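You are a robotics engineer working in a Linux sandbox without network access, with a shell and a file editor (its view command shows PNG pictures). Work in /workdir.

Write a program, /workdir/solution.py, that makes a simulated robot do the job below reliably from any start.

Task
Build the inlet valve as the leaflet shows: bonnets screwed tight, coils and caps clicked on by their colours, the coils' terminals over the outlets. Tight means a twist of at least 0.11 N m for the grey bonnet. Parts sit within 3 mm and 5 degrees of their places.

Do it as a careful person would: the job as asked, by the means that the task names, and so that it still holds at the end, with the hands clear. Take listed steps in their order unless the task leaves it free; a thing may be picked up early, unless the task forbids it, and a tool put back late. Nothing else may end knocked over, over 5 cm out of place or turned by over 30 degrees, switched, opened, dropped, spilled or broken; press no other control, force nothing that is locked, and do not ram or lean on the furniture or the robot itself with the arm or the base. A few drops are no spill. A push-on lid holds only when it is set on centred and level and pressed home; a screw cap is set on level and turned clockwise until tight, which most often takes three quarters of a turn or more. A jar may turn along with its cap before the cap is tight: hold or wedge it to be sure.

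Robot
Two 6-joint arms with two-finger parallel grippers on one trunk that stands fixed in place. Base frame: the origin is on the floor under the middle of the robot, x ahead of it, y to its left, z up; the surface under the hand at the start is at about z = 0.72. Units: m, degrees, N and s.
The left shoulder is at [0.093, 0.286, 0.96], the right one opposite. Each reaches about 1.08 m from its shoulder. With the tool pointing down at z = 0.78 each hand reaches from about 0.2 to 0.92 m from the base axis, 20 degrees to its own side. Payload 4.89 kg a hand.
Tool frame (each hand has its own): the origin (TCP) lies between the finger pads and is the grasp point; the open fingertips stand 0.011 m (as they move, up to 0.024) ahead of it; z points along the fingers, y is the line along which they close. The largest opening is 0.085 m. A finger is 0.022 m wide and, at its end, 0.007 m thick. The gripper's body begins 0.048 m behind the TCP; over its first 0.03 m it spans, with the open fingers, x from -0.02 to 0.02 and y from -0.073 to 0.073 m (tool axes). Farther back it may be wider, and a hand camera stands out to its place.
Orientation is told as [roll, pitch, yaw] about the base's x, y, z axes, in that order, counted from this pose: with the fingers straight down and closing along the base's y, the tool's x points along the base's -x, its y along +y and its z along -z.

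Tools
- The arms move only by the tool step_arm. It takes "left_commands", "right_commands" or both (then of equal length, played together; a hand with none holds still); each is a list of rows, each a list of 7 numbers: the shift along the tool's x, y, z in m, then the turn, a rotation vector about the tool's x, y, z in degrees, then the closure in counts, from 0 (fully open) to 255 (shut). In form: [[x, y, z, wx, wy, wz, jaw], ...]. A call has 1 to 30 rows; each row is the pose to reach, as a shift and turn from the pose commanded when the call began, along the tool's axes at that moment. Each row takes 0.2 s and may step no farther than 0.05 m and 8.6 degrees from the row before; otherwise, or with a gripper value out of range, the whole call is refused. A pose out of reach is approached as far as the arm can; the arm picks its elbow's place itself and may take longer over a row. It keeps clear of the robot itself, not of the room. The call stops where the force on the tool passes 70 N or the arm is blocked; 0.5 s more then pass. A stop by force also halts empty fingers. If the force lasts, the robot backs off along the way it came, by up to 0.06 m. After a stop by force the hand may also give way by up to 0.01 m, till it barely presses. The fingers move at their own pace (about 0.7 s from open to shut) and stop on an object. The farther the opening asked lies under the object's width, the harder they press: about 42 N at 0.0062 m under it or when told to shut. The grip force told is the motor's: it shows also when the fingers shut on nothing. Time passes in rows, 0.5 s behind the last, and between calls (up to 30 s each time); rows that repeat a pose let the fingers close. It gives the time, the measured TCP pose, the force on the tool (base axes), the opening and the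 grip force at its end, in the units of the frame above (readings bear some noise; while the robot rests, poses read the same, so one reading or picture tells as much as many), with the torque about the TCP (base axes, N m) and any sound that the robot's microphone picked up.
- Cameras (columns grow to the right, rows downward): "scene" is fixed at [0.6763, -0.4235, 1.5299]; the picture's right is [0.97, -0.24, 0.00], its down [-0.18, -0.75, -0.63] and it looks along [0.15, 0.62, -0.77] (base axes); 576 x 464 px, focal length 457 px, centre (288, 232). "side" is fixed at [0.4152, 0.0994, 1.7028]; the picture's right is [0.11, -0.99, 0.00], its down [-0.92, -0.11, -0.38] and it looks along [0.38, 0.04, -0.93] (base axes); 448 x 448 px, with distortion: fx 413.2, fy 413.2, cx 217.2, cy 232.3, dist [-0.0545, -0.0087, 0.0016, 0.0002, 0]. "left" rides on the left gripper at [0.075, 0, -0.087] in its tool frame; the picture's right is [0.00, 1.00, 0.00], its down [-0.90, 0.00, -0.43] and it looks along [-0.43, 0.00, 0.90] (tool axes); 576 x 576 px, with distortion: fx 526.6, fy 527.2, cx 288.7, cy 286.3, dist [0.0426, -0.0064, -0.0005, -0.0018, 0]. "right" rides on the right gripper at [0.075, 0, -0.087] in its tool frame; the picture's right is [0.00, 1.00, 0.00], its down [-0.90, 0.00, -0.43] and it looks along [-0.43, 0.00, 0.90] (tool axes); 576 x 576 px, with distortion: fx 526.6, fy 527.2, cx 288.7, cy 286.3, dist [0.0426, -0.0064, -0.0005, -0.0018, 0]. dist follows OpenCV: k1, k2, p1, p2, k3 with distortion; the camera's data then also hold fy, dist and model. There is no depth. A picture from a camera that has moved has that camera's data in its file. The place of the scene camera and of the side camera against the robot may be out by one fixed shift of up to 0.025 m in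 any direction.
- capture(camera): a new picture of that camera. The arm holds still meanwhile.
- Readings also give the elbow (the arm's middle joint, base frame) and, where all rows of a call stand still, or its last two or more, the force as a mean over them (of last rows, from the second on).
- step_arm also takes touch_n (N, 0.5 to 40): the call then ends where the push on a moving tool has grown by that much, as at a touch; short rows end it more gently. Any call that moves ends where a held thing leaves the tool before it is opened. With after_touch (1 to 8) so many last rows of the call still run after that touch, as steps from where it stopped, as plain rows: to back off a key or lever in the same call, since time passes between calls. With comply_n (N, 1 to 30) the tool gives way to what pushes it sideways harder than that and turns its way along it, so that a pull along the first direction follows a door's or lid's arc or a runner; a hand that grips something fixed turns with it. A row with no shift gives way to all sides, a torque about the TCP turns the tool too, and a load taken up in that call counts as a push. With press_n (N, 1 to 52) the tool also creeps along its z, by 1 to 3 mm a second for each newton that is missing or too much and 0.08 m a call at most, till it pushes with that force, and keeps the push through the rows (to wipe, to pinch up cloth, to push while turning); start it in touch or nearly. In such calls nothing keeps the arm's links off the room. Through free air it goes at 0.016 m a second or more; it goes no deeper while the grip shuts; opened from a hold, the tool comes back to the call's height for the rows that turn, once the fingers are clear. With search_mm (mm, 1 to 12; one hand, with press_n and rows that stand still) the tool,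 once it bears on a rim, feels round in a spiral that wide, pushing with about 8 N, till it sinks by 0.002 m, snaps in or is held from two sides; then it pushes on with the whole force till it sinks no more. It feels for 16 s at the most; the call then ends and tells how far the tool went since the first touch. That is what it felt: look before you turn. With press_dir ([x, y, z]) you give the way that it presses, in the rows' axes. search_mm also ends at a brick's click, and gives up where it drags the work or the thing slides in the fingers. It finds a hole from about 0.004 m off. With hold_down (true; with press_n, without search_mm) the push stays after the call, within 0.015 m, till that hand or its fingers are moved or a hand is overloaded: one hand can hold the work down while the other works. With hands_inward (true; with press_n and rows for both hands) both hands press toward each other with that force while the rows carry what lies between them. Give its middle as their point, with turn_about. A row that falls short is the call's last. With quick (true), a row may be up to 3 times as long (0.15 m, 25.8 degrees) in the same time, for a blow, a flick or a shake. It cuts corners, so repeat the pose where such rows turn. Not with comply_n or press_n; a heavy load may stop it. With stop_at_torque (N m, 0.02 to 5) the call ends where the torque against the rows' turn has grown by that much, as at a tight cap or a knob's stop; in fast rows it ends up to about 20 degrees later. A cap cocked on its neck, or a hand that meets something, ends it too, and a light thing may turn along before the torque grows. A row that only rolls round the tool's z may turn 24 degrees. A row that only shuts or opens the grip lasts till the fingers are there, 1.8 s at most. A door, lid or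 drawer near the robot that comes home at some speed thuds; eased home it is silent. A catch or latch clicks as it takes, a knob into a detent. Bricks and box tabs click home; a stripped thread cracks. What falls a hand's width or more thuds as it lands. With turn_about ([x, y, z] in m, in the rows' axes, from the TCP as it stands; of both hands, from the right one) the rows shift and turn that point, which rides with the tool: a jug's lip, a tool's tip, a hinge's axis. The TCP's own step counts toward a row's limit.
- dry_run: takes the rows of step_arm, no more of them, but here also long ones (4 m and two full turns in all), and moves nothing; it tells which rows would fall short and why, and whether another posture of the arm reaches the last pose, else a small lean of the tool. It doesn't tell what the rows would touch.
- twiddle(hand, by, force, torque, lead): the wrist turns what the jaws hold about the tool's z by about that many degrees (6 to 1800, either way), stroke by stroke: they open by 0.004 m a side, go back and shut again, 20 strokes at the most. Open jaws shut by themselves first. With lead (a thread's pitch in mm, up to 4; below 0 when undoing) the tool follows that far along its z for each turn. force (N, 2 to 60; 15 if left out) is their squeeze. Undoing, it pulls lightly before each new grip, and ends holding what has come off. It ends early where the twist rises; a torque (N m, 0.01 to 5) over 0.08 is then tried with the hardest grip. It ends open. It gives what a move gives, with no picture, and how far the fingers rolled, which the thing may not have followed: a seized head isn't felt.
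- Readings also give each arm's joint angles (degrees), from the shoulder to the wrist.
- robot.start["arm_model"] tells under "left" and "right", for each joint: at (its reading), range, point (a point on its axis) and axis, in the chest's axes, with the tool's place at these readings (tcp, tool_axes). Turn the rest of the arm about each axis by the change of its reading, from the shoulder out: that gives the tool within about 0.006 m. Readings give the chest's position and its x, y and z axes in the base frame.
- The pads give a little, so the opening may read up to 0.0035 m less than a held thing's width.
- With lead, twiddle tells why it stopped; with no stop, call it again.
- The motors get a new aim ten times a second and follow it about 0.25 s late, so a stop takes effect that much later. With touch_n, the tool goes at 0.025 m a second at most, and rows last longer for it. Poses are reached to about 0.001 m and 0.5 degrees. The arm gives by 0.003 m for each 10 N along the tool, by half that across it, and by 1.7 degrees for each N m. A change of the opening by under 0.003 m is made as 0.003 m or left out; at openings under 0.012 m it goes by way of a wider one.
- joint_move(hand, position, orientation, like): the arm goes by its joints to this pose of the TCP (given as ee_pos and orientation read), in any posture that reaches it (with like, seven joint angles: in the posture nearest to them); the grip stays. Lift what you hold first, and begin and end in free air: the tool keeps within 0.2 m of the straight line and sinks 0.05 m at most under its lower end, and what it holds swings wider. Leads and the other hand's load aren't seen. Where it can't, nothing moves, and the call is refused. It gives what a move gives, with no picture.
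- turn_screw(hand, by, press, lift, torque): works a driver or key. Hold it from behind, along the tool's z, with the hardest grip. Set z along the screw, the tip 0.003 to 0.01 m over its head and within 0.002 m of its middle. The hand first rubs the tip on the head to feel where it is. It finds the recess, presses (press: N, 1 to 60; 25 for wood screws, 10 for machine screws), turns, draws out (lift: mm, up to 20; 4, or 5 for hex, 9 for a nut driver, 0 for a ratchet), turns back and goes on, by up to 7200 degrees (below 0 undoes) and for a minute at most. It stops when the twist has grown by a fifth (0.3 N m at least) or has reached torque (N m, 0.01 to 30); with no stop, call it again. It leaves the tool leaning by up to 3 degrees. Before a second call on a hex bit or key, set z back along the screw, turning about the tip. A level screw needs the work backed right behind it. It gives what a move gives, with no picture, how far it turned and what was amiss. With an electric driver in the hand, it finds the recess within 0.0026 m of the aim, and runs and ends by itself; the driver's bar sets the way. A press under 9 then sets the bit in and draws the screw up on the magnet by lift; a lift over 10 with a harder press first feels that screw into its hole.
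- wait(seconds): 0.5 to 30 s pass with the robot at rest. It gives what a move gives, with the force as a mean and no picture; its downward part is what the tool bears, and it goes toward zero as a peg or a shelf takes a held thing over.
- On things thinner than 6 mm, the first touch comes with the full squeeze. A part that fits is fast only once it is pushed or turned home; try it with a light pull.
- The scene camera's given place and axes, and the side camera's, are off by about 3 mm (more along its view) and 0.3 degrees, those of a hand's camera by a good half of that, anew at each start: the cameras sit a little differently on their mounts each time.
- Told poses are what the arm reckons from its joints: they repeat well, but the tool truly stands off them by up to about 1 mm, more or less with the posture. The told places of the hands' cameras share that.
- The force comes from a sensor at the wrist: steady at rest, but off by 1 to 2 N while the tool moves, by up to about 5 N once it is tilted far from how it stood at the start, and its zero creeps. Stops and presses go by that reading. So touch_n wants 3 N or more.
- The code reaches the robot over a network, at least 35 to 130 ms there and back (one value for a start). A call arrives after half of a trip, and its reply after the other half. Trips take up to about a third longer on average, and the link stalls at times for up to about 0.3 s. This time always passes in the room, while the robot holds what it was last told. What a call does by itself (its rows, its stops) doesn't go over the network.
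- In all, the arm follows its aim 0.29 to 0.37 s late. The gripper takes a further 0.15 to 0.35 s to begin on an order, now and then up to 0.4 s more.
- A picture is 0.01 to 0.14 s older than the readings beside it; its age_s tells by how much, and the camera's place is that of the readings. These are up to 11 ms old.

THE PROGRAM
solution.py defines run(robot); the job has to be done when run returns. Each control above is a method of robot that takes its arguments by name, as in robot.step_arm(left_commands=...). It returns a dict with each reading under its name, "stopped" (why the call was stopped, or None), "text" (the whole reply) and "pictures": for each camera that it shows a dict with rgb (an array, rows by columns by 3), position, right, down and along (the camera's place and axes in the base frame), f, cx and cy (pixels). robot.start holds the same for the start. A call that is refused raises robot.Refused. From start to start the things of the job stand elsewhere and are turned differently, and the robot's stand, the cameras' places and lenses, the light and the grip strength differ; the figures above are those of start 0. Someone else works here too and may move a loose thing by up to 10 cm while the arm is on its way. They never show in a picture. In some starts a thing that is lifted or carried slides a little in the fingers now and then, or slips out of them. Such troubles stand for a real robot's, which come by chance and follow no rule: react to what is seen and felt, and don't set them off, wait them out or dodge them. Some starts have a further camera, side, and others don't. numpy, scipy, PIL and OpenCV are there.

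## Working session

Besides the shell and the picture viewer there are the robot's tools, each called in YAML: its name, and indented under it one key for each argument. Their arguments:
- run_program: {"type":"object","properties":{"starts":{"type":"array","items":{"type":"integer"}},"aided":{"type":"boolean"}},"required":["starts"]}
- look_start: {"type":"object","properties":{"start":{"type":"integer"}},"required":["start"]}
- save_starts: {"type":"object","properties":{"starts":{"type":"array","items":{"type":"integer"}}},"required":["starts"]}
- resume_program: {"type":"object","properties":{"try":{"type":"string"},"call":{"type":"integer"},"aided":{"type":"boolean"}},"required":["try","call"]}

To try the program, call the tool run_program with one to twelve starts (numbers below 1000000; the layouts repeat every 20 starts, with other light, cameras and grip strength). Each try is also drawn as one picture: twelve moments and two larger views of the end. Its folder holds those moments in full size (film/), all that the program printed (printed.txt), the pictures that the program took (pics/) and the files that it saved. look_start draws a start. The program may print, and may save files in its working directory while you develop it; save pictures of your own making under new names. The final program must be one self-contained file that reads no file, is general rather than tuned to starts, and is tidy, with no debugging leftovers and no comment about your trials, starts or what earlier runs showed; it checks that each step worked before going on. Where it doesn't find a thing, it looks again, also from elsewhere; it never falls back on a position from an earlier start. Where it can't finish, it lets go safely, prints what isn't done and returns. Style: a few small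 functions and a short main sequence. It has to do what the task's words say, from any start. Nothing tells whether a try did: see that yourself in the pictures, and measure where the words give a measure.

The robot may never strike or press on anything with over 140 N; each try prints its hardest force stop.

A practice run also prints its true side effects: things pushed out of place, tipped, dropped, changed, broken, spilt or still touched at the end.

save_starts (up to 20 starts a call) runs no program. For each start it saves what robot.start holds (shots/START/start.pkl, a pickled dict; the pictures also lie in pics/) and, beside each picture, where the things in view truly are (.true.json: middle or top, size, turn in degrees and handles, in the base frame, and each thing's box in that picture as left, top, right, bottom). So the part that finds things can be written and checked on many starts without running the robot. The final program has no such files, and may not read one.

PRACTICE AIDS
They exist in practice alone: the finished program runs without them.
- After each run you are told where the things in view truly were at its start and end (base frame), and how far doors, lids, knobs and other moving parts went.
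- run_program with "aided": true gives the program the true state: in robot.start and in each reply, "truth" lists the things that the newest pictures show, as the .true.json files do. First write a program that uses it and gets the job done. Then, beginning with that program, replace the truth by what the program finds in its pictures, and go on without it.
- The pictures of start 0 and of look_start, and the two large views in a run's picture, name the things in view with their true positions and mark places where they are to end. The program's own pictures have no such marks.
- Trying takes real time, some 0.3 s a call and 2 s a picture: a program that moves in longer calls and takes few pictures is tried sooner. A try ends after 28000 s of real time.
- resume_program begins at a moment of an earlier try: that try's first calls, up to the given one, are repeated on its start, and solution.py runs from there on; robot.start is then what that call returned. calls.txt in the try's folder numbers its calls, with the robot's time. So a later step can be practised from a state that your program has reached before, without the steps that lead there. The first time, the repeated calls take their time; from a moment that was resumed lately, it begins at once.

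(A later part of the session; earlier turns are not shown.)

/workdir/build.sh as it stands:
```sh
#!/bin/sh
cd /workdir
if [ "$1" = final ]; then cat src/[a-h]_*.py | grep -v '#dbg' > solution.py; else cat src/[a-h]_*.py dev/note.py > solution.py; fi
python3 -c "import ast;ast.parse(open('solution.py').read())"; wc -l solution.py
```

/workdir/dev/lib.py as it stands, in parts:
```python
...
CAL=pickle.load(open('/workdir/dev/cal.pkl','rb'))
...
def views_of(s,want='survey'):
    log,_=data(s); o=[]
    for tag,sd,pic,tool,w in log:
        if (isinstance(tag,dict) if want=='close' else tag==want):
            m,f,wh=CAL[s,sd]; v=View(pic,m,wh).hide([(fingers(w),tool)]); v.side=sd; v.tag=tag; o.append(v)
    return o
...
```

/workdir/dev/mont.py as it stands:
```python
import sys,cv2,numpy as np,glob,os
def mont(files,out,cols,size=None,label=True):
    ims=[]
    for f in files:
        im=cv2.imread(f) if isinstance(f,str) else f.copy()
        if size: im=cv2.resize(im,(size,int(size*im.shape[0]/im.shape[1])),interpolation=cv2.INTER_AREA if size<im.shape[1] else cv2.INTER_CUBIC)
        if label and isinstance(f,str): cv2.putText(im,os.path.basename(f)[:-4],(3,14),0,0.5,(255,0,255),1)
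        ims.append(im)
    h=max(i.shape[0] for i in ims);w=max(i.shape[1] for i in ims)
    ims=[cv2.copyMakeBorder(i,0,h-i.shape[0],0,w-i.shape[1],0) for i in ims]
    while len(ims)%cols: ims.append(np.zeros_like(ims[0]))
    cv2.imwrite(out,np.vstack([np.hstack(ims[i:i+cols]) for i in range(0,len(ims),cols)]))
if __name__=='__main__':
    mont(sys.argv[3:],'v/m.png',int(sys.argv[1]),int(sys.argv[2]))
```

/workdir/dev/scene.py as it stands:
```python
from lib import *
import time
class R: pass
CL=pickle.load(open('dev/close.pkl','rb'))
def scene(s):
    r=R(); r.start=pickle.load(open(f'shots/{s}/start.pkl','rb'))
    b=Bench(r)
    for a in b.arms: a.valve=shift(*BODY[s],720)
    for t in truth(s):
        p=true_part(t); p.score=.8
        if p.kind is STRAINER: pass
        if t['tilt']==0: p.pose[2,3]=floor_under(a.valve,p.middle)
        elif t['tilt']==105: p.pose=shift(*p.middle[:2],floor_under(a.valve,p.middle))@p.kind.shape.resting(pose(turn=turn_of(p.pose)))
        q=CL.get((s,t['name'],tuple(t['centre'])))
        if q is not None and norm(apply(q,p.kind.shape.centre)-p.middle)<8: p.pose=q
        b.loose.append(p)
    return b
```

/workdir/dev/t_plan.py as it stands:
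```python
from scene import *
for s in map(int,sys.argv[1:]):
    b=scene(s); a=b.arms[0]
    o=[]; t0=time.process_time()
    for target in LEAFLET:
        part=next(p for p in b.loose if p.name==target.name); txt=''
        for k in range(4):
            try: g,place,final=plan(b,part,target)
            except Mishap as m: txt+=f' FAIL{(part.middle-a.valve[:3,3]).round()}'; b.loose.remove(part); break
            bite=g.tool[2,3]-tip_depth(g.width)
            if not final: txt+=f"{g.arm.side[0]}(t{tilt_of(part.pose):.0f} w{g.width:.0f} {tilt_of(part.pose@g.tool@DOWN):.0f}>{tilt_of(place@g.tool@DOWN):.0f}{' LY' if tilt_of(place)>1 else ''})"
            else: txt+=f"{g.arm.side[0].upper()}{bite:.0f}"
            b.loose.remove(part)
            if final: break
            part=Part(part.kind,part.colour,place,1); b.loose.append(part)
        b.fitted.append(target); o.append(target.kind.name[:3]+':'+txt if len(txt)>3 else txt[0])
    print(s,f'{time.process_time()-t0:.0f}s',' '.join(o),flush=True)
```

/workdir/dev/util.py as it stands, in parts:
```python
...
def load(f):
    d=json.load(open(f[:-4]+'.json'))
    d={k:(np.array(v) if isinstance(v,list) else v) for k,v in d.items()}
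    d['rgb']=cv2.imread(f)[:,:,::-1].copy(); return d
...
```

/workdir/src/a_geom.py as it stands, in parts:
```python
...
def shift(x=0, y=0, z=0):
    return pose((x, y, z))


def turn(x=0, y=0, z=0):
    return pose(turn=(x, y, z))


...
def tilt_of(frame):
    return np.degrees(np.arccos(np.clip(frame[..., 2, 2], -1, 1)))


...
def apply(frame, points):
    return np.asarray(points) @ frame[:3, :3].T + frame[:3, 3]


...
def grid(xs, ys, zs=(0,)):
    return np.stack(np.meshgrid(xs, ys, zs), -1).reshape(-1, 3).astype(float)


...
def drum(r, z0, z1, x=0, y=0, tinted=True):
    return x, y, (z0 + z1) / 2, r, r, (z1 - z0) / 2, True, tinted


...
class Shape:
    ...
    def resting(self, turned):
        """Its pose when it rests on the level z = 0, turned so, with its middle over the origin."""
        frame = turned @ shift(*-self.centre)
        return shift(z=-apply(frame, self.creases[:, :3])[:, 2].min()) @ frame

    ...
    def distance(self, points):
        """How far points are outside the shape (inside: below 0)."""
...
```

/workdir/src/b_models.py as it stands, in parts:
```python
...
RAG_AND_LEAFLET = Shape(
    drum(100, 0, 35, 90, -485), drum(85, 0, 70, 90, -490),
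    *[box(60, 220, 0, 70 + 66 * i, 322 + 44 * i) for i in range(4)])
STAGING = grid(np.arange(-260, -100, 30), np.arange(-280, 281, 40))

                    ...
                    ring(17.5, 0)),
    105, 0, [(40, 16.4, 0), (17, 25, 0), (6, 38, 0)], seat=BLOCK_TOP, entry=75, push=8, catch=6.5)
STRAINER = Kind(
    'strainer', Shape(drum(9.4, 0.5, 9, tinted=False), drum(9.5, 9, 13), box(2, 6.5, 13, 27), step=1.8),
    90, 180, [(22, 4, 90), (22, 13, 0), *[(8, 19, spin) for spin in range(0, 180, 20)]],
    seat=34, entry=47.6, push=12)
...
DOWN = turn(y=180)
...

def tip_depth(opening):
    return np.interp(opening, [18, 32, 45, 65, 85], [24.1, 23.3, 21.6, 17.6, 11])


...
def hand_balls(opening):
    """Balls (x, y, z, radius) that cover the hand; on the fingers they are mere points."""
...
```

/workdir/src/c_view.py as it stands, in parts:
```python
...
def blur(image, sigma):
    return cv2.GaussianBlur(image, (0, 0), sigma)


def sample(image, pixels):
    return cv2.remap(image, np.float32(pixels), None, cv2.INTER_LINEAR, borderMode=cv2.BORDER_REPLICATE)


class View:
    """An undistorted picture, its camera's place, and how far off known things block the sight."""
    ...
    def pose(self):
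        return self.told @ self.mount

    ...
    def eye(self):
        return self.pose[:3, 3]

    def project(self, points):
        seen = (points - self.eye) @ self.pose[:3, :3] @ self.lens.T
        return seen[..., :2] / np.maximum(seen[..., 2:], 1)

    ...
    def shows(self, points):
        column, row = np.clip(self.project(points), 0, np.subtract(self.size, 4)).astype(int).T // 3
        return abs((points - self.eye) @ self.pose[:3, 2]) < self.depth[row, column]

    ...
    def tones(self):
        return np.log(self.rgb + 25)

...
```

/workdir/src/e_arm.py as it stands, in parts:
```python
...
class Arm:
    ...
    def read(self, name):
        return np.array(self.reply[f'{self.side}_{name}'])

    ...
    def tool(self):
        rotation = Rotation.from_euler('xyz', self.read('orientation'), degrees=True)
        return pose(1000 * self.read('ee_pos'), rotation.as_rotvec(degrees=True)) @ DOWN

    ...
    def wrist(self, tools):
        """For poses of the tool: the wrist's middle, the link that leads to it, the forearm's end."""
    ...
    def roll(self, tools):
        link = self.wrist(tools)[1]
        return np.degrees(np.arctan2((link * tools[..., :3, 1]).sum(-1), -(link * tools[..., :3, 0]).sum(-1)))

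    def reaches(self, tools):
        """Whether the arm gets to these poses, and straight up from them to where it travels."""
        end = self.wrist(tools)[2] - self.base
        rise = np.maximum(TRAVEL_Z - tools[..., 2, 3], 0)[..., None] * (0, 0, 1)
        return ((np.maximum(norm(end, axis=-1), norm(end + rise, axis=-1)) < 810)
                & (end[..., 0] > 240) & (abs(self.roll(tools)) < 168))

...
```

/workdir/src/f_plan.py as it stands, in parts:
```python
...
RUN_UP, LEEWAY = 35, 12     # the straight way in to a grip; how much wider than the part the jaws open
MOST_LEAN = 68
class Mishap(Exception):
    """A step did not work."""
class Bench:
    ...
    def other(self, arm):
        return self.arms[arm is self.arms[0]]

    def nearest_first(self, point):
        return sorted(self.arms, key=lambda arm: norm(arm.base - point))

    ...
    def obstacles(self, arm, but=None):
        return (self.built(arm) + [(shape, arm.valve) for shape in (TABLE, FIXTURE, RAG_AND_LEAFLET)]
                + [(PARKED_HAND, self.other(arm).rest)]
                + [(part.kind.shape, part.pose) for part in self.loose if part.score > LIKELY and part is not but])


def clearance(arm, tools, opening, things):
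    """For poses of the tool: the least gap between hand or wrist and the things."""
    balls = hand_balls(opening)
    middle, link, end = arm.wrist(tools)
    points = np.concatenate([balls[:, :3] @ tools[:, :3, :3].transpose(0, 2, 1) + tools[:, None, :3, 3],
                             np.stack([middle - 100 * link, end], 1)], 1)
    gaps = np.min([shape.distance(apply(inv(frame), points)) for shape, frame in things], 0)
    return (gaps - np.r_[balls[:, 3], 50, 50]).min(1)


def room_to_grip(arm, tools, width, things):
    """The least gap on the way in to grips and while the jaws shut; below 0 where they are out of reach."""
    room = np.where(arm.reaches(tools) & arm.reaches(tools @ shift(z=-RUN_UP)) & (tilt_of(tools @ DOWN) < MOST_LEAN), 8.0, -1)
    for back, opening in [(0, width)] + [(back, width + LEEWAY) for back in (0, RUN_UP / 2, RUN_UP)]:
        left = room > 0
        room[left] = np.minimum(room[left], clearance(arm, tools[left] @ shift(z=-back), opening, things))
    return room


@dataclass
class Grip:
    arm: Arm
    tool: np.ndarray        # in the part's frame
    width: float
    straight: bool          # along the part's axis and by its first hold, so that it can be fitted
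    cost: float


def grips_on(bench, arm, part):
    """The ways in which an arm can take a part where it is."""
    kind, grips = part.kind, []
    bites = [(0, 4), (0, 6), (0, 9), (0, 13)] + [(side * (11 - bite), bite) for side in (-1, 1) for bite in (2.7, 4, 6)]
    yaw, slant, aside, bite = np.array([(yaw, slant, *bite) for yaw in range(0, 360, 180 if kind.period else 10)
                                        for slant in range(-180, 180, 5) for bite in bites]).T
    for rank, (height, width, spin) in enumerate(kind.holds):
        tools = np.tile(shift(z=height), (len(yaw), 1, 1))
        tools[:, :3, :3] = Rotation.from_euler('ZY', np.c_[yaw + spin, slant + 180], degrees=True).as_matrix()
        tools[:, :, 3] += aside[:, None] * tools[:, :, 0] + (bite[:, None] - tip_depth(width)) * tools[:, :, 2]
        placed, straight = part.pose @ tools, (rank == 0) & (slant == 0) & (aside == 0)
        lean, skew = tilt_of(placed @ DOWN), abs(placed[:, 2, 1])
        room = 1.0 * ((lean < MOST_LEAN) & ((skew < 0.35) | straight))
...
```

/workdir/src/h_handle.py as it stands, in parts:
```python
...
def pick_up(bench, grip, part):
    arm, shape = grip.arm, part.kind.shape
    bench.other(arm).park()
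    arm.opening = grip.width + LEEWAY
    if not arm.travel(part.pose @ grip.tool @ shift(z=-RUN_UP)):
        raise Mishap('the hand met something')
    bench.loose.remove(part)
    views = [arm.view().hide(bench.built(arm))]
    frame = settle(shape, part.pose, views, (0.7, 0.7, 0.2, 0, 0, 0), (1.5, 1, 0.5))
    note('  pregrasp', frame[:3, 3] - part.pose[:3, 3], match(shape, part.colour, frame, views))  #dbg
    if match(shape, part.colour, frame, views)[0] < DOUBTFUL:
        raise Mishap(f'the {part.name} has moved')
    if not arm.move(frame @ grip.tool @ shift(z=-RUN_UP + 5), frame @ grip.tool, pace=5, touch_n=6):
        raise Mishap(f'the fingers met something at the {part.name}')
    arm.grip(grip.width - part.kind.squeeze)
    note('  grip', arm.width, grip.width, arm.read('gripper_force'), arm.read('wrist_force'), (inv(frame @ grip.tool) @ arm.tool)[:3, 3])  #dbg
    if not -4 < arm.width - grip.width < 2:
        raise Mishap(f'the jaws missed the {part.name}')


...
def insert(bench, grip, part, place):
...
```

```bash
cd /workdir && python3 - <<'EOF'
p='src/f_plan.py'; s=open(p).read()
a=s.index("def clearance(")
s=s[:a]+'''def clearance(arm, tools, opening, things):
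    """For poses of the tool: the least gap, up to 15, between hand or wrist and the things."""
    balls = hand_balls(opening)
    middle, link, end = arm.wrist(tools)
    points = np.concatenate([balls[:, :3] @ tools[:, :3, :3].transpose(0, 2, 1) + tools[:, None, :3, 3],
                             np.stack([middle - 100 * link, end], 1)], 1)
    radii, gaps = np.r_[balls[:, 3], 50, 50] + 0 * points[..., 0], np.full(points.shape[:2], 15.0)
    for shape, frame in things:
        near = ((points - apply(frame, shape.centre)) ** 2) @ np.ones(3) < (shape.radius + radii + 15) ** 2
        gaps[near] = np.minimum(gaps[near], shape.distance(apply(inv(frame), points[near])) - radii[near])
    return gaps.min(1)


def room_to_grip(arm, tools, width, things):
    """The least gap on the way in to grips and while the jaws shut; 0 where they are out of reach."""
    room = 8.0 * (arm.reaches(tools) & arm.reaches(tools @ shift(z=-RUN_UP)) & (lean_of(tools) < MOST_LEAN))
    for back, opening in [(0, width)] + [(back, width + LEEWAY) for back in (0, RUN_UP / 2, RUN_UP)]:
        left = room > 0
        room[left] = np.minimum(room[left], clearance(arm, tools[left] @ shift(z=-back), opening, things))
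    return room


@dataclass
class Grip:
    arm: Arm
    tool: np.ndarray        # in the part's frame
    width: float
    cost: float


def grips_on(bench, arm, part, straight):
    """The ways in which an arm can take a part where it is, the best first. Only straight ones can fit it."""
    kind, grips = part.kind, []
    bites = [(0, 4), (0, 6), (0, 9), (0, 13)] + [(side * (11 - bite), bite) for side in (-1, 1) for bite in (2.7, 5)]
    yaw, slant, aside, bite = np.array([(yaw, slant, *bite) for yaw in range(0, 360, 180 if kind.period else 10)
                                        for slant in ([0] if straight else range(-180, 180, 5))
                                        for bite in bites[:4 if straight else None]]).T
    for rank, (height, width, spin) in enumerate(kind.holds[:1 if straight else None]):
        tools = np.tile(shift(z=height), (len(yaw), 1, 1))
        tools[:, :3, :3] = Rotation.from_euler('ZY', np.c_[yaw + spin, slant + 180], degrees=True).as_matrix()
        tools[:, :, 3] += aside[:, None] * tools[:, :, 0] + (bite[:, None] - tip_depth(width)) * tools[:, :, 2]
        placed = part.pose @ tools
        skew = abs(placed[:, 2, 1])
        room = 1.0 * ((lean_of(placed) < MOST_LEAN) & (skew < (0.5 if kind.period or straight else 0.2)))
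        room[room > 0] = clearance(arm, tools[room > 0], width + 2, [(kind.shape, np.eye(4))]) - 0.5
        room[room > 0] = room_to_grip(arm, placed[room > 0], width, bench.obstacles(arm, but=part))
        cost = (15 * rank + np.maximum(lean_of(placed), abs(slant)) + 60 * skew - 3 * bite + abs(aside)
                + 40 / room.clip(0.1) + 0.03 * abs(arm.roll(placed) - arm.roll(arm.tool)))
        grips += [Grip(arm, tools[i], width, cost[i]) for i in np.flatnonzero(room > 1)]
    return sorted(grips, key=lambda grip: grip.cost)


def best_place(bench, grip, part, places):
    """The best of some poses at which the part can be let go from this grip, or None. Early ones are preferred."""
    arm, tools = grip.arm, places @ grip.tool
    room = room_to_grip(arm, tools, grip.width, bench.obstacles(arm, but=part))
    costs = np.linspace(0, 5, len(places)) + 40 / room.clip(0.1) + 0.05 * abs(arm.roll(tools))
    return places[room > 1][costs[room > 1].argmin()] if (room > 1).any() else None


def seats_for(arm, target):
    return arm.valve @ target.pose @ [turn(z=yaw) for yaw in range(0, 360, target.kind.period or 15)]


def spot_for(bench, grip, part, tilt):
    """A pose on the bare table, in both arms' reach, in which the part can be left tipped so far, or None."""
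    spin = np.degrees(np.arctan2(grip.tool[1, 2], grip.tool[0, 2]))
    rest, balls = part.kind.shape.resting(turn(y=tilt) @ turn(z=-spin)), hand_balls(grip.width)
    if lean_of(rest @ grip.tool) > MOST_LEAN or (apply(rest @ grip.tool, balls[:, :3])[:, 2] < balls[:, 3] + 1).any():
        return None
    spots = [spot for spot in apply(grip.arm.valve, STAGING)
             if all(norm(spot - other.middle) > 75 for other in bench.loose if other is not part)]
    spots.sort(key=lambda spot: norm(spot[:2] - (600, 0)))
    yaws = [90 * grip.arm.sign] if tilt else range(0, 360, 30)
    return best_place(bench, grip, part, np.array([pose(spot, (0, 0, yaw)) @ rest for spot in spots[:16] for yaw in yaws]))


def plan(bench, part, target):
    """A grip, the pose to take the part to, and whether that is its seat or a spot to take it anew."""
    for arm in bench.nearest_first(part.middle):
        for grip in grips_on(bench, arm, part, straight=True):
            if (place := best_place(bench, grip, part, seats_for(arm, target))) is not None:
                return grip, place, True
    grips = [grip for arm in bench.arms for grip in grips_on(bench, arm, part, straight=False)]
    for tilt, grip in product((0, part.kind.lying), sorted(grips, key=lambda grip: grip.cost)):
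        if (place := spot_for(bench, grip, part, tilt)) is not None:
            return grip, place, False
    raise Mishap(f'no way to take the {part.name}')
'''
open(p,'w').write(s)
p='src/b_models.py'; s=open(p).read()
s=s.replace("[(40, 16.4, 0), (17, 25, 0), (6, 38, 0)]","[(40, 16.4, 0), (45, 16.4, 0), (6, 38, 0)]")
s=s.replace("grid(np.arange(-260, -100, 30), np.arange(-280, 281, 40))","grid(range(-250, -100, 40), range(-300, 301, 60))")
s=s.replace('''def tip_depth(''','''def lean_of(tools):
    return 180 - tilt_of(tools)


def tip_depth(''')
open(p,'w').write(s)
p='src/g_look.py'; s=open(p).read()
s=s.replace("tilt_of(tools @ DOWN)","lean_of(tools)")
open(p,'w').write(s)
EOF
export OMP_NUM_THREADS=1 OPENBLAS_NUM_THREADS=1; timeout 500 python3 dev/t_plan.py 0 1 2 3 4 5 6 7 8 9 > /tmp/a 2>&1 & timeout 500 python3 dev/t_plan.py 10 11 12 13 14 15 16 17 18 19 >/tmp/b 2>&1; wait; cat /tmp/a /tmp/b | sed 's/ [LR]\b//g'
```

```text
0 8s bon:l(t105 w16 45>60)L27 bon:l(t105 w16 55>50)R27 str:r(t0 w4 0>0)L16 coi:r(t0 w38 0>0)L6 coi:l(t0 w38 40>40)R6
1 5s bon:l(t105 w38 45>45 LY)l(t105 w16 55>50)L27 bon:l(t105 w16 55>50)L27
2 7s dia:r(t105 w17 55>55 LY)l(t105 w17 65>40)R10 bon:l(t105 w16 45>60)R27 bon:l(t105 w38 20>20 LY)r(t105 w16 55>50)R27 cap:r(t89 w33 44>45)R7 coi:r(t0 w38 10>10)R6
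3 9s bon:l(t105 w38 27>25 LY)r(t105 w16 55>50)L27 bon:l(t105 w16 55>50)R27 str:r(t0 w4 0>0)L16 coi:r(t0 w38 0>0)L6 coi:l(t0 w38 25>25)R6
4 7s bon:l(t105 w38 25>25 LY)r(t105 w16 55>50)R27 bon:l(t105 w16 20>20 LY)r(t105 w16 55>50)R27
5 10s bon:l(t105 w38 22>20 LY)r(t105 w16 55>50)L27 bon:l(t105 w16 10>10 LY)r(t105 w16 55>50)R27 bon:l(t85 w16 40>45)R27 coi:r(t0 w38 0>0)L6 coi:l(t0 w38 30>30)R6 coi:r(t0 w38 5>5)R6
6 5s bon:l(t105 w16 45>60)L27 bon:l(t105 w38 41>65)L27 bon:r(t105 w16 55>50)L27
7 5s bon:l(t105 w38 20>20 LY)r(t105 w16 55>50)L27 coi:r(t13 w38 28>30)L6 coi:r(t0 w38 15>15)L6
8 12s dia:l(t104 w17 54>55 LY)l(t105 w17 65>40)L10 dia:l(t0 w17 0>0)R10 bon:l(t105 w16 41>65)L27 bon:l(t116 w16 66>50)R27
9 5s bon:l(t105 w16 5>5 LY)r(t105 w16 55>50)L27 bon:l(t105 w16 55>50)L27
10 8s bon:l(t105 w16 45>60)R27 bon:l(t105 w38 30>30 LY)l(t105 w16 55>50)R27 str:r(t88 w19 43>45 LY)l(t90 w19 45>45 LY)r(t90 w19 45>45 LY)l(t90 w19 45>45 LY) coi:r(t0 w38 5>5)R6
11 11s dia:l(t0 w17 0>0)R10 bon:l(t105 w16 41>65)L27 bon:l(t105 w16 56>50)R27 coi:r(t0 w38 10>10)L6
12 6s bon:l(t105 w38 5>5 LY)r(t105 w16 55>50)L27 bon:l(t105 w16 55>50)L27 str:r(t91 w19 32>30 LY)l(t90 w13 45>45)L16
13 4s bon:l(t105 w16 55>50)L27 bon:l(t105 w16 50>55)L27 cap:r(t89 w33 44>45)L7
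14 15s bon:l(t105 w16 41>65)L27 bon:l(t116 w16 66>50)R27 cap:r(t0 w33 0>0)L7 coi:r(t0 w38 0>0)L6 coi:r(t0 w38 30>30)R6 coi:l(t0 w38 45>45)R6
15 6s bon:l(t105 w16 56>50)R27 bon:l(t105 w16 55>50)R27 str:r(t0 w4 0>0)L16 coi:r(t0 w38 10>10)R6
16 5s plu:l(t91 w10 6>5 LY)r(t90 w10 45>45)L11 bon:r(t105 w16 45>60)L27 bon:l(t93 w16 48>45)L27 coi:r(t13 w38 13>15)L6
17 5s bon:l(t105 w16 5>5 LY)r(t105 w16 55>50)R27 coi:r(t0 w38 5>5)R6
18 7s bon:l(t105 w16 10>0 LY)r(t105 w16 55>50)L27 bon:l(t105 w16 55>50)L27 str:r(t93 w19 43>40 LY)l(t90 w19 45>45 LY)r(t90 w19 45>45 LY)l(t90 w19 45>45 LY) coi:r(t0 w38 10>10)L6
19 4s bon:l(t105 w16 55>50)L27 bon:l(t105 w16 55>50)L27 str:r(t91 w13 47>45)L16 coi: FAIL[  85. -345.   18.]
```

```bash
cd /workdir && cat > /tmp/t.py <<'EOF'
import sys; sys.path.insert(0,'/workdir/dev')
from lib import *
# visual hull of the rag from all starts
xs=np.arange(-20,221,15); ys=np.arange(-380,-601,-10); zs=np.arange(0,100,3)
for group in ([39,35,36,38,27],[2,8,24,25,29,30,31,32,33]):
  P=grid(xs,ys,zs); keep=np.ones(len(P),bool)
  for s in group:
    valve=CAL[s,'right'][1]; W=apply(valve,P)
    d=pickle.load(open(f'shots/{s%20}/start.pkl','rb'))
    for v in views_of(s)+views_of(s,'close')+[View(d['pictures']['right'],white=(1.06,1.01,.93))]:
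        h,sa,l=cv2.split(cv2.cvtColor(v.rgb/np.float32(v.white)+4,cv2.COLOR_RGB2HSV))
        bg=cv2.erode(np.float32(((sa<0.36)&(l>90)&(h>25)&(h<55))|((h>150)&(h<200))),np.ones((5,5)))
        keep&=~(v.shows(W)&(sample(bg,v.project(W)[None])[0]>0.5))
  H=(keep.reshape(len(ys),len(xs),len(zs))*zs).max(2)
  print('    ',xs)
  for y,r in list(zip(ys,H))[:11]: print(y,r)
EOF
python3 /tmp/t.py
```

```text
     [-20  -5  10  25  40  55  70  85 100 115 130 145 160 175 190 205 220]
-380 [ 0  0  0  0  0  0  0 15 24  0  0  0  0  0  0  0  0]
-390 [ 0  0  0  0 99 99  0 45 84 75 48 21  0  0  0  0  0]
-400 [ 0  0  0  0 99 99 99 69 99 84 66 45 15  0  0  0  0]
-410 [ 0  0 99 99 99 99 99 96 96 87 75 57 36 15  0  0 99]
-420 [ 0 99 99 99 99 99 99 99 90 81 69 60 45 27  3  0 99]
-430 [ 0 99 99 99 99 99 99 99 90 72 63 54 42 30 15  0 99]
-440 [ 0 99 99 99 99 99 99 99 93 72 57 45 36 27 12  0 99]
-450 [ 0 99 99 99 99 99 99 99 96 78 57 39 30 18  3  0 99]
-460 [ 0 99 99 99 99 99 99 99 99 81 66 48 27  9  0  0 99]
-470 [ 0 99 99 99 99 99 99 99 99 96 66 51 33  6  0  0 99]
-480 [99 99 99 99 99 99 99 99 99 87 72 57 36 15  0  0 99]
     [-20  -5  10  25  40  55  70  85 100 115 130 145 160 175 190 205 220]
-380 [ 0  0  0  0  0 99 99 84 42  0  0  0  0  0  0  0  0]
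-390 [ 0  0  0  0  0 99 99 93 81 66 48 18  0  0  0  0  0]
-400 [ 0  0  0  0 99 99 99 99 87 72 57 42 15  0  0  0  0]
-410 [ 0  0 99 99 99 99 99 96 87 78 66 51 36 15  0  0  0]
-420 [ 0 99 99 99 99 99 99 90 81 72 63 54 39 27  3  0  0]
-430 [ 0 99 99 99 99 99 99 93 78 69 60 48 39 33 15  0  0]
-440 [ 0 99 99 99 99 99 99 99 87 66 54 45 36 24 12  0  0]
-450 [ 0 99 99 99 99 99 99 99 93 78 57 39 30 18  3  0  0]
-460 [ 0 99 99 99 99 99 99 99 96 99 66 48 24  9  0  0  0]
-470 [ 0 99 99 99 99 99 99 99 99 96 72 51 36 99  0  0  0]
-480 [99 99 99 99 99 99 99 99 99 87 72 57 39 15 99  0  0]
```

```bash
cd /workdir && cat > /tmp/t.py <<'EOF'
import sys; sys.path.insert(0,'/workdir/dev')
from lib import *
from itertools import combinations
xs=np.arange(-20,221,1.); ys=np.arange(-370,-601,-1.); zs=np.arange(0,90,2)
C=np.zeros((len(zs),len(ys),len(xs))); N=C+1e-3
for s in [39,35,36,38,27,24,31]:
    valve=CAL[s,'right'][1]; vs=[v for v in views_of(s)+views_of(s,'close') if v.shows(apply(valve,grid([60,120],[-410,-470],[10]))).any()]
    gs=[]
    for v in vs:
        g=v.tones[...,0]; g=blur(g,1.5)-blur(g,8); gs.append(g/np.sqrt(blur(g*g,8)+1e-4))
    for k,z in enumerate(zs):
        W=apply(valve,grid(xs,ys,[z])); o=[(sample(g,v.project(W).reshape(len(ys),-1,2)),v.shows(W).reshape(len(ys),-1)) for v,g in zip(vs,gs)]
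        for (a,ma),(b,mb) in combinations(o,2): C[k]+=a*b*(ma&mb); N[k]+=ma&mb
S=np.array([blur(c,3)/(blur(n,3)+2) for c,n in zip(C,N)]); H=zs[S.argmax(0)]
print('    ',xs[::15].astype(int))
for y,r in list(zip(ys,H))[:170:12]: print(int(y),r[::15])
EOF
python3 /tmp/t.py
```

```text
     [-20  -5  10  25  40  55  70  85 100 115 130 145 160 175 190 205 220]
-370 [88  0  0  6 48  0  2 88 36  2  0  0  4 16  4  0  0]
-382 [ 0  0 42  0 38 26  0  6  2  2 32 18  0 14  4  0  0]
-394 [ 0 50  0 52 24  0 16 26 16 24 32 26 14 10  0  0  0]
-406 [ 0  2 82 30  2 20 10 32 26 28 34 30 22  0 12  0  0]
-418 [80 88 72 18 12 18  4 38 48 38 34 30 24 22  6  0  0]
-430 [ 2 62  6  4 26 20 18 76 22 36 22 30  2 16 12  0  0]
-442 [66  4 58 40 30 14 12  0  0  4 24 22 22 12  4  0  0]
-454 [64  6 54 10 26 28 10  0  0  0 10 18 12  6  0  0  0]
-466 [82 48 18 14 18  0  6 12  0 12  0 14  2 10  6  0  0]
-478 [88 50 22 84 48  2  0  0  0  2  8 12  4  0  0  0  0]
-490 [40 18 24 70 70 22 46  6  0  0  0  6  6  0  0  0  0]
-502 [ 6 18 32  0  0 40 28  2 18  8  0  0  0  0  0  0  0]
-514 [ 4 12 20 28 36  0  0 18 10  0  0  0  0  0  0  0  0]
-526 [ 0  6  2 22 30  0 10  2  0  0  0  0  0  0  0  0  0]
-538 [ 0  0  0 12  0  0 14  0 30  0  0  0  0  0  0  0  0]
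```

```bash
cd /workdir && python3 - <<'EOF'
p='src/b_models.py'; s=open(p).read()
s=s.replace("drum(100, 0, 35, 90, -485), drum(85, 0, 70, 90, -490)","drum(98, 0, 22, 90, -485), drum(70, 0, 38, 90, -490)")
s=s.replace("[(22, 4, 90), (22, 13, 0), *[(8, 19, spin) for spin in range(0, 180, 20)]]","[(22, 4, 90), (22, 13, 0), (22, 12, 45), (22, 12, 135), *[(8, 19, spin) for spin in range(0, 180, 45)]]")
open(p,'w').write(s)
p='src/h_handle.py'; s=open(p).read()
s=s.replace("if not -4 < arm.width - grip.width < 2:","if not 0.7 * part.kind.holds[0][1] < arm.width < grip.width + 2.5:")
open(p,'w').write(s)
EOF
export OMP_NUM_THREADS=1 OPENBLAS_NUM_THREADS=1; python3 dev/t_plan.py 10 12 18 19 15| sed 's/ [LR]\b//g'; ./build.sh
```

```text
10 6s bon:l(t105 w16 45>60)R27 bon:l(t105 w38 30>30 LY)l(t105 w16 55>50)R27 str:r(t88 w12 14>0 LY)l(t90 w12 50>40)R16 coi:r(t0 w38 5>5)R6
12 6s bon:l(t105 w38 5>5 LY)r(t105 w16 55>50)L27 bon:l(t105 w16 55>50)L27 str:r(t91 w19 32>30 LY)l(t90 w13 45>45)L16
18 6s bon:l(t105 w16 10>0 LY)r(t105 w16 55>50)L27 bon:l(t105 w16 55>50)L27 str: FAIL[ -95. -212.    8.] coi:r(t0 w38 10>10)L6
19 4s bon:l(t105 w16 55>50)L27 bon:l(t105 w16 55>50)L27 str:r(t91 w13 47>45)L16
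15 5s bon:l(t105 w16 56>50)R27 bon:l(t105 w16 55>50)R27 str:r(t0 w4 0>0)L16 coi:r(t0 w38 10>10)R6
1004 solution.py
```

run_program:
  starts: [1,13]

```text
start 1: the program ran to its end; ended at 1079 s after 374 calls; force stops 0; side effects: none; picture: runs/008_start1/film.png
truly, at the start (base frame, m): black diaphragm middle [0.722, 0.028, 0.737], turned -166.0 degrees; steel plunger middle [0.526, -0.008, 0.735], turned -130.0 degrees; black diaphragm middle [0.632, 0.098, 0.729], turned 102.0 degrees; steel plunger middle [0.863, 0.222, 0.743], turned 142.0 degrees; black diaphragm middle [0.553, 0.228, 0.729], turned -97.0 degrees; steel plunger middle [0.79, 0.094, 0.743], turned -118.0 degrees; orange inlet strainer middle [0.709, -0.391, 0.741], turned 55.0 degrees; orange inlet strainer middle [0.614, -0.174, 0.733], turned 137.0 degrees; grey bonnet middle [0.881, -0.072, 0.742], turned -76.0 degrees; red coil middle [0.858, -0.412, 0.741], turned -147.0 degrees; grey bonnet middle [0.838, 0.112, 0.754], turned -90.0 degrees; yellow coil middle [0.841, -0.242, 0.741], turned -90.0 degrees; grey bonnet middle [0.801, 0.193, 0.742], turned -143.0 degrees; blue coil middle [0.841, -0.312, 0.741], turned -90.0 degrees; red inlet cap middle [0.512, -0.317, 0.734], turned -1.0 degrees; blue inlet cap middle [0.625, -0.283, 0.734], turned 49.0 degrees
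truly, at the end (base frame, m): black diaphragm middle [0.741, -0.163, 0.765], turned -107.0 degrees; steel plunger middle [0.74, -0.099, 0.78], turned -9.0 degrees; black diaphragm middle [0.74, -0.099, 0.765], turned -137.0 degrees; steel plunger middle [0.74, -0.036, 0.78], turned -98.0 degrees; black diaphragm middle [0.74, -0.036, 0.765], turned 17.0 degrees; steel plunger middle [0.741, -0.163, 0.78], turned 62.0 degrees; orange inlet strainer middle [0.792, -0.131, 0.767], turned -90.0 degrees; orange inlet strainer middle [0.792, -0.067, 0.767], turned 91.0 degrees; grey bonnet middle [0.74, -0.1, 0.782], turned 13.0 degrees; red coil middle [0.733, -0.036, 0.793], turned -89.0 degrees; grey bonnet middle [0.74, -0.036, 0.782], turned 147.0 degrees; yellow coil middle [0.733, -0.1, 0.793], turned -90.0 degrees; grey bonnet middle [0.74, -0.164, 0.782], turned -51.0 degrees; blue coil middle [0.733, -0.164, 0.793], turned -90.0 degrees; red inlet cap middle [0.792, -0.067, 0.772], turned 130.0 degrees; blue inlet cap middle [0.792, -0.131, 0.772], turned -57.0 degrees

start 13: the program ran to its end; ended at 1126 s after 396 calls; force stops 0; side effects: none; picture: runs/008_start13/film.png
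truly, at the start (base frame, m): black diaphragm middle [0.618, 0.123, 0.729], turned 67.0 degrees; steel plunger middle [0.698, 0.149, 0.743], turned -166.0 degrees; black diaphragm middle [0.621, 0.249, 0.729], turned -67.0 degrees; steel plunger middle [0.716, 0.309, 0.743], turned -60.0 degrees; black diaphragm middle [0.699, 0.39, 0.729], turned 108.0 degrees; steel plunger middle [0.754, 0.297, 0.743], turned -36.0 degrees; orange inlet strainer middle [0.754, -0.309, 0.741], turned 19.0 degrees; orange inlet strainer middle [0.608, -0.178, 0.733], turned -77.0 degrees; grey bonnet middle [0.832, 0.14, 0.754], turned -90.0 degrees; red coil middle [0.841, -0.282, 0.741], turned -90.0 degrees; grey bonnet middle [0.807, 0.26, 0.742], turned -2.0 degrees; yellow coil middle [0.879, -0.121, 0.741], turned -145.0 degrees; grey bonnet middle [0.802, 0.372, 0.734], turned -88.0 degrees; blue coil middle [0.841, -0.212, 0.741], turned -90.0 degrees; red inlet cap middle [0.648, -0.265, 0.736], turned 92.0 degrees; blue inlet cap middle [0.698, -0.194, 0.742], turned 13.0 degrees
truly, at the end (base frame, m): black diaphragm middle [0.742, 0.064, 0.765], turned -56.0 degrees; steel plunger middle [0.741, 0.064, 0.78], turned 59.0 degrees; black diaphragm middle [0.741, 0.0, 0.765], turned 150.0 degrees; steel plunger middle [0.74, -0.064, 0.78], turned 137.0 degrees; black diaphragm middle [0.74, -0.065, 0.765], turned -59.0 degrees; steel plunger middle [0.741, 0.0, 0.78], turned 173.0 degrees; orange inlet strainer middle [0.793, -0.033, 0.767], turned -90.0 degrees; orange inlet strainer middle [0.793, 0.031, 0.767], turned -90.0 degrees; grey bonnet middle [0.741, 0.064, 0.782], turned -170.0 degrees; red coil middle [0.734, 0.064, 0.793], turned -90.0 degrees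; grey bonnet middle [0.741, -0.064, 0.782], turned 117.0 degrees; yellow coil middle [0.748, 0.0, 0.793], turned 90.0 degrees; grey bonnet middle [0.741, 0.0, 0.783], turned -23.0 degrees; blue coil middle [0.734, -0.064, 0.793], turned -90.0 degrees; red inlet cap middle [0.793, 0.031, 0.772], turned -123.0 degrees; blue inlet cap middle [0.793, -0.033, 0.772], turned 128.0 degrees
```

```bash
cd /workdir; cat runs/008_start13/printed.txt; sed 's/  */ /g' runs/008_start13/notes.txt | cut -c1-520
```

```text
left valve [739.97 0.27 720. ] 0.06 [ 1.87 0.53 -0.91] [0.83 0.79 0.8 0.85]
right valve [740.96 -0.49 720.8 ] 0.08 [ 1.32 -1.96 3.32] [0.87 0.82 0.82 0.88]
survey ['cap 0.88 t0 [ 699 -194 742]', 'stra 0.82 t0 [ 755 -310 742]', 'cap 0.81 t90 [ 648 -265 737]', 'stra 0.79 t0 [ 609 -178 734]', 'diap 0.79 t0 [617 123 729]', 'bonn 0.78 t105 [802 372 733]', 'coil 0.77 t0 [ 848 -283 742]', 'bonn 0.77 t0 [832 140 754]', 'diap 0.76 t0 [698 390 729]', 'diap 0.76 t0 [620 249 729]', 'coil 0.76 t0 [ 849 -213 742]', 'coil 0.71 t0 [ 884 -127 742]', 'bonn 0.71 t105 [807 261 742]', 'plun 0.69 t0 [754 297 743]', 'plun 0.63 t17 [720 308 744]', 'plun 0.63 t0 [698 149 743]', 'plun 0.45 t19
black diaphragm 0.80 [617.58 123.04 729.45] tilt 0.00 left w 17 lean 0.00 0.00 to [739.91 64.27 755.5 ] True t 152.70
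 pregrasp [-0.18 0.13 -0. ] [0.8]
 grip 15.10 17 2.8 [0.1 0.8 0.3] [ 0.3 -0.15 0.44]
 in hand [-0.29 -0.1 0.27] [-0.13 -0.42 0. ] [0.42] [0.43] [0.3]
 valve [ 0.36 -0.12] 0.06 [0.41]
 down [ 0.3 -0.24 -0.6 ] [ 0.9 -0.1 1.5] None
 press [ 0.4 -0.34 -1.5 ] [0. 0.3 3. ] None
 sits 0.35 0.00 0.23
black diaphragm 0.81 [620.62 249.28 729.36] tilt 0.00 left w 17 lean 0.00 0.00 to [740.33 0.14 755.5 ] True t 185.40
 pregrasp [ 0. -0.05 -0.02] [0.82]
 grip 14.40 17 5.0 [0.5 0.1 0.9] [ 0.57 -0.34 0.14]
 in hand [-0.49 -0.31 0.05] [-0.44 -0.38 0.02] [0.29] [0.3] [0.18]
 valve [-0.32 0.37] -0.07 [0.68]
 down [-0.42 -0.21 0.8 ] [0. 0.5 0.7] None
 press [-0.32 -0.41 0.4 ] [-0.9 0.6 3.9] None
 sits 0.35 1.00 0.23
black diaphragm 0.79 [698.46 390.06 729.48] tilt 0.00 left w 17 lean 0.00 0.00 to [740.07 -63.49 755.5 ] True t 219.40
 pregrasp [ 0.16 -0.13 -0.03] [0.8]
 grip 15.10 17 4.2 [0.7 0.7 0.9] [ 0.14 -0.12 0.55]
 in hand [-0.28 -0.35 0.09] [-0.26 -0.29 0.01] [0.38] [0.41] [0.26]
 valve [-0.1 -0.2] 0.02 [0.39]
 down [-0.09 -0.11 0.3 ] [0.4 0.3 3.2] None
 press [ 0.11 -0.31 -0.6 ] [-0.4 0.8 3.4] None
 sits 0.35 1.00 0.22
steel plunger 0.74 [697.99 149.15 741.86] tilt 0.35 left w 10 lean 0.35 0.00 to [739.84 64.31 765. ] True t 254.20
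 pregrasp [-0.06 0.19 0.01] [0.74]
 grip 10.10 10 43.2 [-0.1 0.3 0.4] [ 0.43 0.12 -0.43]
 in hand [-0.08 0.05 -0.22] [ 0.36 -0.44 0. ] [0.6] [0.63] [0.54]
 valve [ 0.01 -0.11] 0.06 [0.44]
 down [-0.18 0.5 -0.8 ] [0.8 0. 0.1] None
 press [ 0.12 0. -2.4 ] [-0.7 -0.2 6.2] None
 sits 0.28 1.00 0.15
steel plunger 0.80 [753.88 297.07 742.63] tilt 0.00 left w 10 lean 0.00 0.00 to [739.92 0.2 765. ] True t 286.40
 pregrasp [ 0. -0.06 -0. ] [0.73]
 grip 10.10 10 43.8 [0.5 0.1 0.4] [ 0.57 -0.38 -0.47]
 in hand [ 0.02 0.01 -0.03] [ 0.38 -0.02 -0. ] [0.47] [0.48] [0.5]
 valve [0.07 0.17] -0.07 [0.72]
 down [-0.09 0.13 -0.5 ] [0.1 0.2 2.3] None
 press [ 0.11 0.03 -1.5 ] [-0.4 0.3 6.3] None
 sits 0.40 0.50 0.25
steel plunger 0.75 [715.96 309.23 742.17] tilt 0.12 left w 10 lean 0.12 0.00 to [740.05 -63.63 765. ] True t 322.50
 pregrasp [-0.29 0.06 0.01] [0.74]
 grip 10.10 10 43.9 [0.8 0.3 0.4] [-0.45 -0.09 -0.42]
 in hand [0.51 0.18 0.09] [ 0.03 0.45 -0. ] [0.43] [0.47] [0.5]
 valve [ 0.07 -0.28] -0.02 [0.44]
 down [-0.2 -0.29 -0.9 ] [0.4 0.1 1.1] None
 press [ 0.3 -0.29 -2.2 ] [-0.5 0.5 6.1] None
 sits 0.26 -1.00 0.26
grey bonnet 0.80 [831.82 140.04 753.6 ] tilt 0.00 left w 16.40 lean 0.00 0.00 to [740.01 64.09 755.5 ] True t 357.00
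 pregrasp [ 0.12 -0.02 -0.01] [0.71]
 grip 15.80 16.40 42.1 [0.3 0.1 0.6] [-0.09 -0.49 -0.11]
 in hand [-0.25 0.21 0.28] [-0.2 0.01 0. ] [0.25] [0.26] [0.42]
 valve [0.11 0.08] 0.07 [0.48]
 down [-0.24 0.12 6.5 ] [0.6 0. 0.9] None
 press [-0.24 0.12 6.5 ] [-2.1 1.3 8.6] None
 twiddle [0.06 0.32 2.6 ] ['t: 442.3', 'fingers rolled: 1050.0', 'strokes: 7']
 sits 0.33 0.50 0.26
grey bonnet 0.76 [801.86 371.96 733.32] tilt 104.84 left w 16.40 lean 49.94 55.00 to [610.17 -0.08 720. ] False t 456.70
 pregrasp [-0.05 -0.23 0.36] [0.54]
 grip 16.60 16.40 35.0 [ 0. -0.5 -1. ] [-0.61 0.54 -0.12]
 in hand [0.12 0.06 0.45] [ 0.44 -0. 0.63] [0.31] [0.38] [0.41]
 valve [0.16 0.96] 0.10 [0.22]
 down [-0.07 0.37 -0.18] [ 0.1 -2.5 1.6]
grey bonnet 0.77 [610.83 -0.1 746.62] tilt 0.00 right w 16.40 lean 0.00 0.00 to [740.96 -0.49 756.3 ] True t 494.60
 pregrasp [ 0.26 0.14 -0.02] [0.7]
 grip 16.60 16.40 37.6 [ 0.3 -1. 0. ] [-0.35 -0.79 -0.5 ]
 in hand [-0.18 0.04 0.85] [0. 0.03 0. ] [0.36] [0.38] [0.53]
 valve [-0.07 0.73] 0.05 [0.73]
 down [-0.09 0.06 7.1 ] [ 0.5 -1.1 0.3] None
 press [-0.09 0.06 7. ] [-1.9 -2.2 8. ] None
 twiddle [-1.09 0.16 2.6 ] ['t: 579.9', 'fingers rolled: 1040.0', 'strokes: 7']
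 sits 0.33 1.50 0.33
survey ['cap 0.89 t0 [ 699 -195 742]', 'stra 0.85 t0 [ 609 -178 734]', 'stra 0.81 t0 [ 755 -310 742]', 'coil 0.80 t0 [ 849 -213 742]', 'coil 0.79 t0 [ 849 -283 742]', 'cap 0.78 t89 [ 649 -265 737]', 'coil 0.74 t0 [ 884 -128 742]', 'bonn 0.71 t105 [807 261 741]']
grey bonnet 0.79 [806.87 260.66 741.61] tilt 104.79 left w 16.40 lean 54.79 50.00 to [610.17 -0.08 720. ] False t 663.60
 pregrasp [0.38 0.06 0.58] [0.65]
 grip 16.60 16.40 37.2 [ 0.9 -2.9 1.7] [-0.12 0.4 0.41]
 in hand [ 0.08 -0.02 0.09] [ 0.54 -0.04 -0.64] [0.28] [0.31] [0.46]
 valve [0.46 0.64] -0.06 [0.23]
 down [-0.16 0.23 0.02] [ 0.4 1.3 -1.3]
grey bonnet 0.78 [610.91 0. 746.66] tilt 0.00 left w 16.40 lean 0.00 0.00 to [740.29 -63.82 755.5 ] True t 696.30
 pregrasp [-0.94 0.79 -0.06] [0.69]
 grip 16.60 16.40 36.9 [0.4 0.2 0.2] [-0.43 0.36 -0.3 ]
 in hand [0.22 0.35 0.93] [ 0.22 -0.13 -0. ] [0.26] [0.38] [0.48]
 valve [-0.78 0.66] -0.09 [0.45]
 down [-0.01 -0.14 7.6 ] [0.5 0.6 0.1] None
 press [ 0.09 -0.14 7.5 ] [-3.1 0.1 7.6] None
 twiddle [-0.01 0.06 3.2 ] ['t: 795.0', 'fingers rolled: 1050.0', 'strokes: 7']
 sits 0.30 0.50 0.30
orange strainer 0.81 [ 609.05 -178.2 734.23] tilt 0.00 right w 4 lean 0.00 0.00 to [792.83 32.35 754.8 ] True t 813.00
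 pregrasp [0.02 0.05 0.01] [0.8]
 grip 4.00 4 39.8 [ 0.7 -1. 0.2] [0.32 0.2 0.04]
 in hand [-0.34 0.29 0.2 ] [ 0.99 -1.73 0.01] [0.59] [0.57] [0.47]
 valve [-0.15 -0.03] -0.09 [0.25]
 down [-0.03 -0.24 0. ] [ 0.3 -1.4 2.6] None
 press [-0.03 -0.24 0. ] [-2.1 -2.8 11.7] None
 sits 0.26 0.00 0.14
orange strainer 0.84 [ 754.7 -309.59 742.05] tilt 0.00 right w 4 lean 0.00 0.00 to [792.76 -31.76 754.8 ] True t 846.80
 pregrasp [-0.06 -0.35 0.02] [0.83]
 grip 4.00 4 40.1 [ 0.3 -1.3 0.1] [-0.25 -0.02 -0.43]
 in hand [0.05 0.44 0.09] [ 0.91 -0.82 0.01] [0.45] [0.39] [0.45]
 valve [-0.37 0.03] -0.16 [0.22]
 down [0.1 0.08 0.3 ] [-0.2 -1.1 2.7] None
 press [0.3 0.08 0.2 ] [-2.3 -2.2 12. ] None
 sits 0.26 -2.00 0.15
red cap 0.82 [ 648.67 -265.24 736.95] tilt 89.62 left w 33.30 lean 44.62 45.00 to [569.38 0.78 720. ] False t 804.70
 pregrasp [-0.03 0.75 -0.9 ] [0.79]
 grip 33.10 33.30 40.2 [ 0.2 -0.3 -1.3] [-0.16 0. -0.47]
 in hand [-0.33 -0.36 0.63] [ 0.99 -1.02 0.98] [0.63] [0.69] [0.47]
 valve [0. 0.] 0.00 [0.]
 down [-0.34 -0.08 0.11] [ 0.5 -1.1 2.6]
red cap 0.89 [569.43 0.35 732.57] tilt 0.13 left w 33.30 lean 0.13 0.00 to [791.37 32.86 758. ] True t 927.50
 pregrasp [-0.06 0.12 -0.04] [0.83]
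 grip 33.10 33.30 39.2 [ 0.6 -0.1 0.6] [-0.41 0.03 -0.74]
 in hand [0.15 0.49 1.11] [-0.22 -0.36 -0. ] [0.56] [0.73] [0.63]
 valve [0.13 0.33] -0.08 [0.29]
 down [ 0.26 -0.52 0.77] [0. 0. 1.3] None
 press [ 2.76 -1.22 -15.13] [-3.7 2.6 35.9] snap
 sits 0.66 -1.00 0.42
blue cap 0.88 [ 698.93 -194.41 741.88] tilt 0.00 right w 33.30 lean 0.00 0.00 to [792.3 -31.88 758.8 ] True t 965.10
 pregrasp [ 0.09 0.3 -0.04] [0.84]
 grip 33.10 33.30 37.6 [ 0.4 -1.2 0.2] [-0.62 -0.72 -0.42]
 in hand [-0.41 0.15 1.31] [ 0.48 -0.23 0. ] [0.65] [0.71] [0.6]
 valve [ 0.01 -0.1 ] 0.10 [0.19]
 down [0.13 0.19 1.47] [ 0.4 -1.3 1.2] None
 press [ 2.63 0.89 -13.73] [-5.1 -3.7 37.5] snap
 sits 0.68 -0.50 0.49
red coil 0.88 [ 848.76 -282.65 741.97] tilt 0.00 right w 37.60 lean 0.00 0.00 to [740.41 64.14 779.3 ] True t 998.30
 pregrasp [-0.06 0.48 -0.03] [0.86]
 grip 37.40 37.60 39.8 [ 0.1 -0.9 0.6] [-0.29 0.17 0. ]
 in hand [-0.36 0.13 0.93] [-0.26 -0.6 0. ] [0.77] [0.87] [0.78]
 valve [0.63 0.31] 0.19 [0.3]
 down [ 0.07 -0.04 7.33] [ 0.8 -1.2 1. ] None
 search [ 0.97 -2.34 7.13] [-0.3 0.5 1.6] None
 press [ 2.87 -1.24 -3.87] [-4.7 -2. 40.3] snap
 sits 0.53 1.50 0.32
yellow coil 0.72 [ 884. -127.26 742.02] tilt 0.00 right w 37.60 lean 0.00 0.00 to [741.02 0.44 779.3 ] True t 1045.40
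 pregrasp [-0.05 -0.12 -0.03] [0.65]
 grip 37.40 37.60 40.0 [ 0.2 -1.2 0.6] [-0.08 0.26 -0.14]
 in hand [-0.04 -0.02 0.84] [ 0.1 -0.23 -0. ] [0.39] [0.44] [0.53]
 valve [ 0.68 -1.2 ] -0.16 [0.17]
 down [-0.1 0.15 2.03] [-1. -2.4 4.1] None
 press [ 1.4 0.35 -8.27] [-3.8 -4.2 38.1] None
 sits 0.43 0.50 0.45
blue coil 0.84 [ 848.83 -212.42 741.72] tilt 0.00 right w 37.60 lean 0.00 0.00 to [741.7 -64.75 779.3 ] True t 1092.60
 pregrasp [ 0.05 -0.14 -0.04] [0.84]
 grip 37.40 37.60 36.5 [-0.2 -1.6 0.9] [-0.21 0.16 -0.25]
 in hand [-0.4 0.49 0.83] [ 0.23 -0.79 0. ] [0.73] [0.84] [0.78]
 valve [-0.18 -0.02] -0.19 [0.31]
 down [ 0.49 -0.13 2.03] [-0.2 -1.6 1. ] None
 press [ 2.59 0.07 -11.77] [-5.7 -5. 37.5] snap
 sits 0.72 0.50 0.58
```

```bash
cd /workdir && grep -n -i -A1 twiddle runs/008_start13/calls.txt | cut -c1-400 | head -5; ls runs/008_start13/pics/*.png | wc -l; python3 dev/mont.py 5 384 $(ls runs/008_start13/pics/*.png | tail -15); grep -E "twiddle|search|press.*[0-9]{2}\.[0-9 ]\]" runs/008_start1/notes.txt | sed 's/  */ /g'
```

```text
165:165 442.3 s twiddle
166-166 443.3 s step_arm
--
199:199 579.9 s twiddle
200-200 581.5 s step_arm
128
 twiddle [0.54 0.68 3. ] ['t: 447.4', 'fingers rolled: 1050.0', 'strokes: 7']
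 twiddle [0.16 0.31 2.3 ] ['t: 643.7', 'fingers rolled: 1050.0', 'strokes: 7']
 search [-0.66 0.04 6.1 ] [ 1. -1.6 0. ] None
 twiddle [ 0.04 -1.46 2.4 ] ['t: 789.6', 'fingers rolled: 1040.0', 'strokes: 7']
 press [0.04 0.12 0.1 ] [-2. 0. 11.9] None
 search [-0.78 0.49 -0.1 ] [ 1.1 -0.2 0.7] None
 press [-0.38 0.49 -0.2 ] [ 0.5 -1.9 10.9] None
 press [ 2.85 1.03 -14.83] [-4.8 -0.9 43.7] snap
 press [ 2.96 0.88 -15.23] [-4. -2.8 37.8] snap
 search [-0.04 -0.4 1.53] [0.9 1.3 1.2] None
 press [ 1.76 -0.2 -10.07] [-4.6 -2.5 39.7] snap
 search [0.51 0.46 1.83] [0.6 1. 1.7] None
 press [ 2.81 0.46 -13.17] [-3.2 -2. 35.6] snap
 press [ 2.41 0.07 -13.77] [-1.7 -4. 35.6] snap
```

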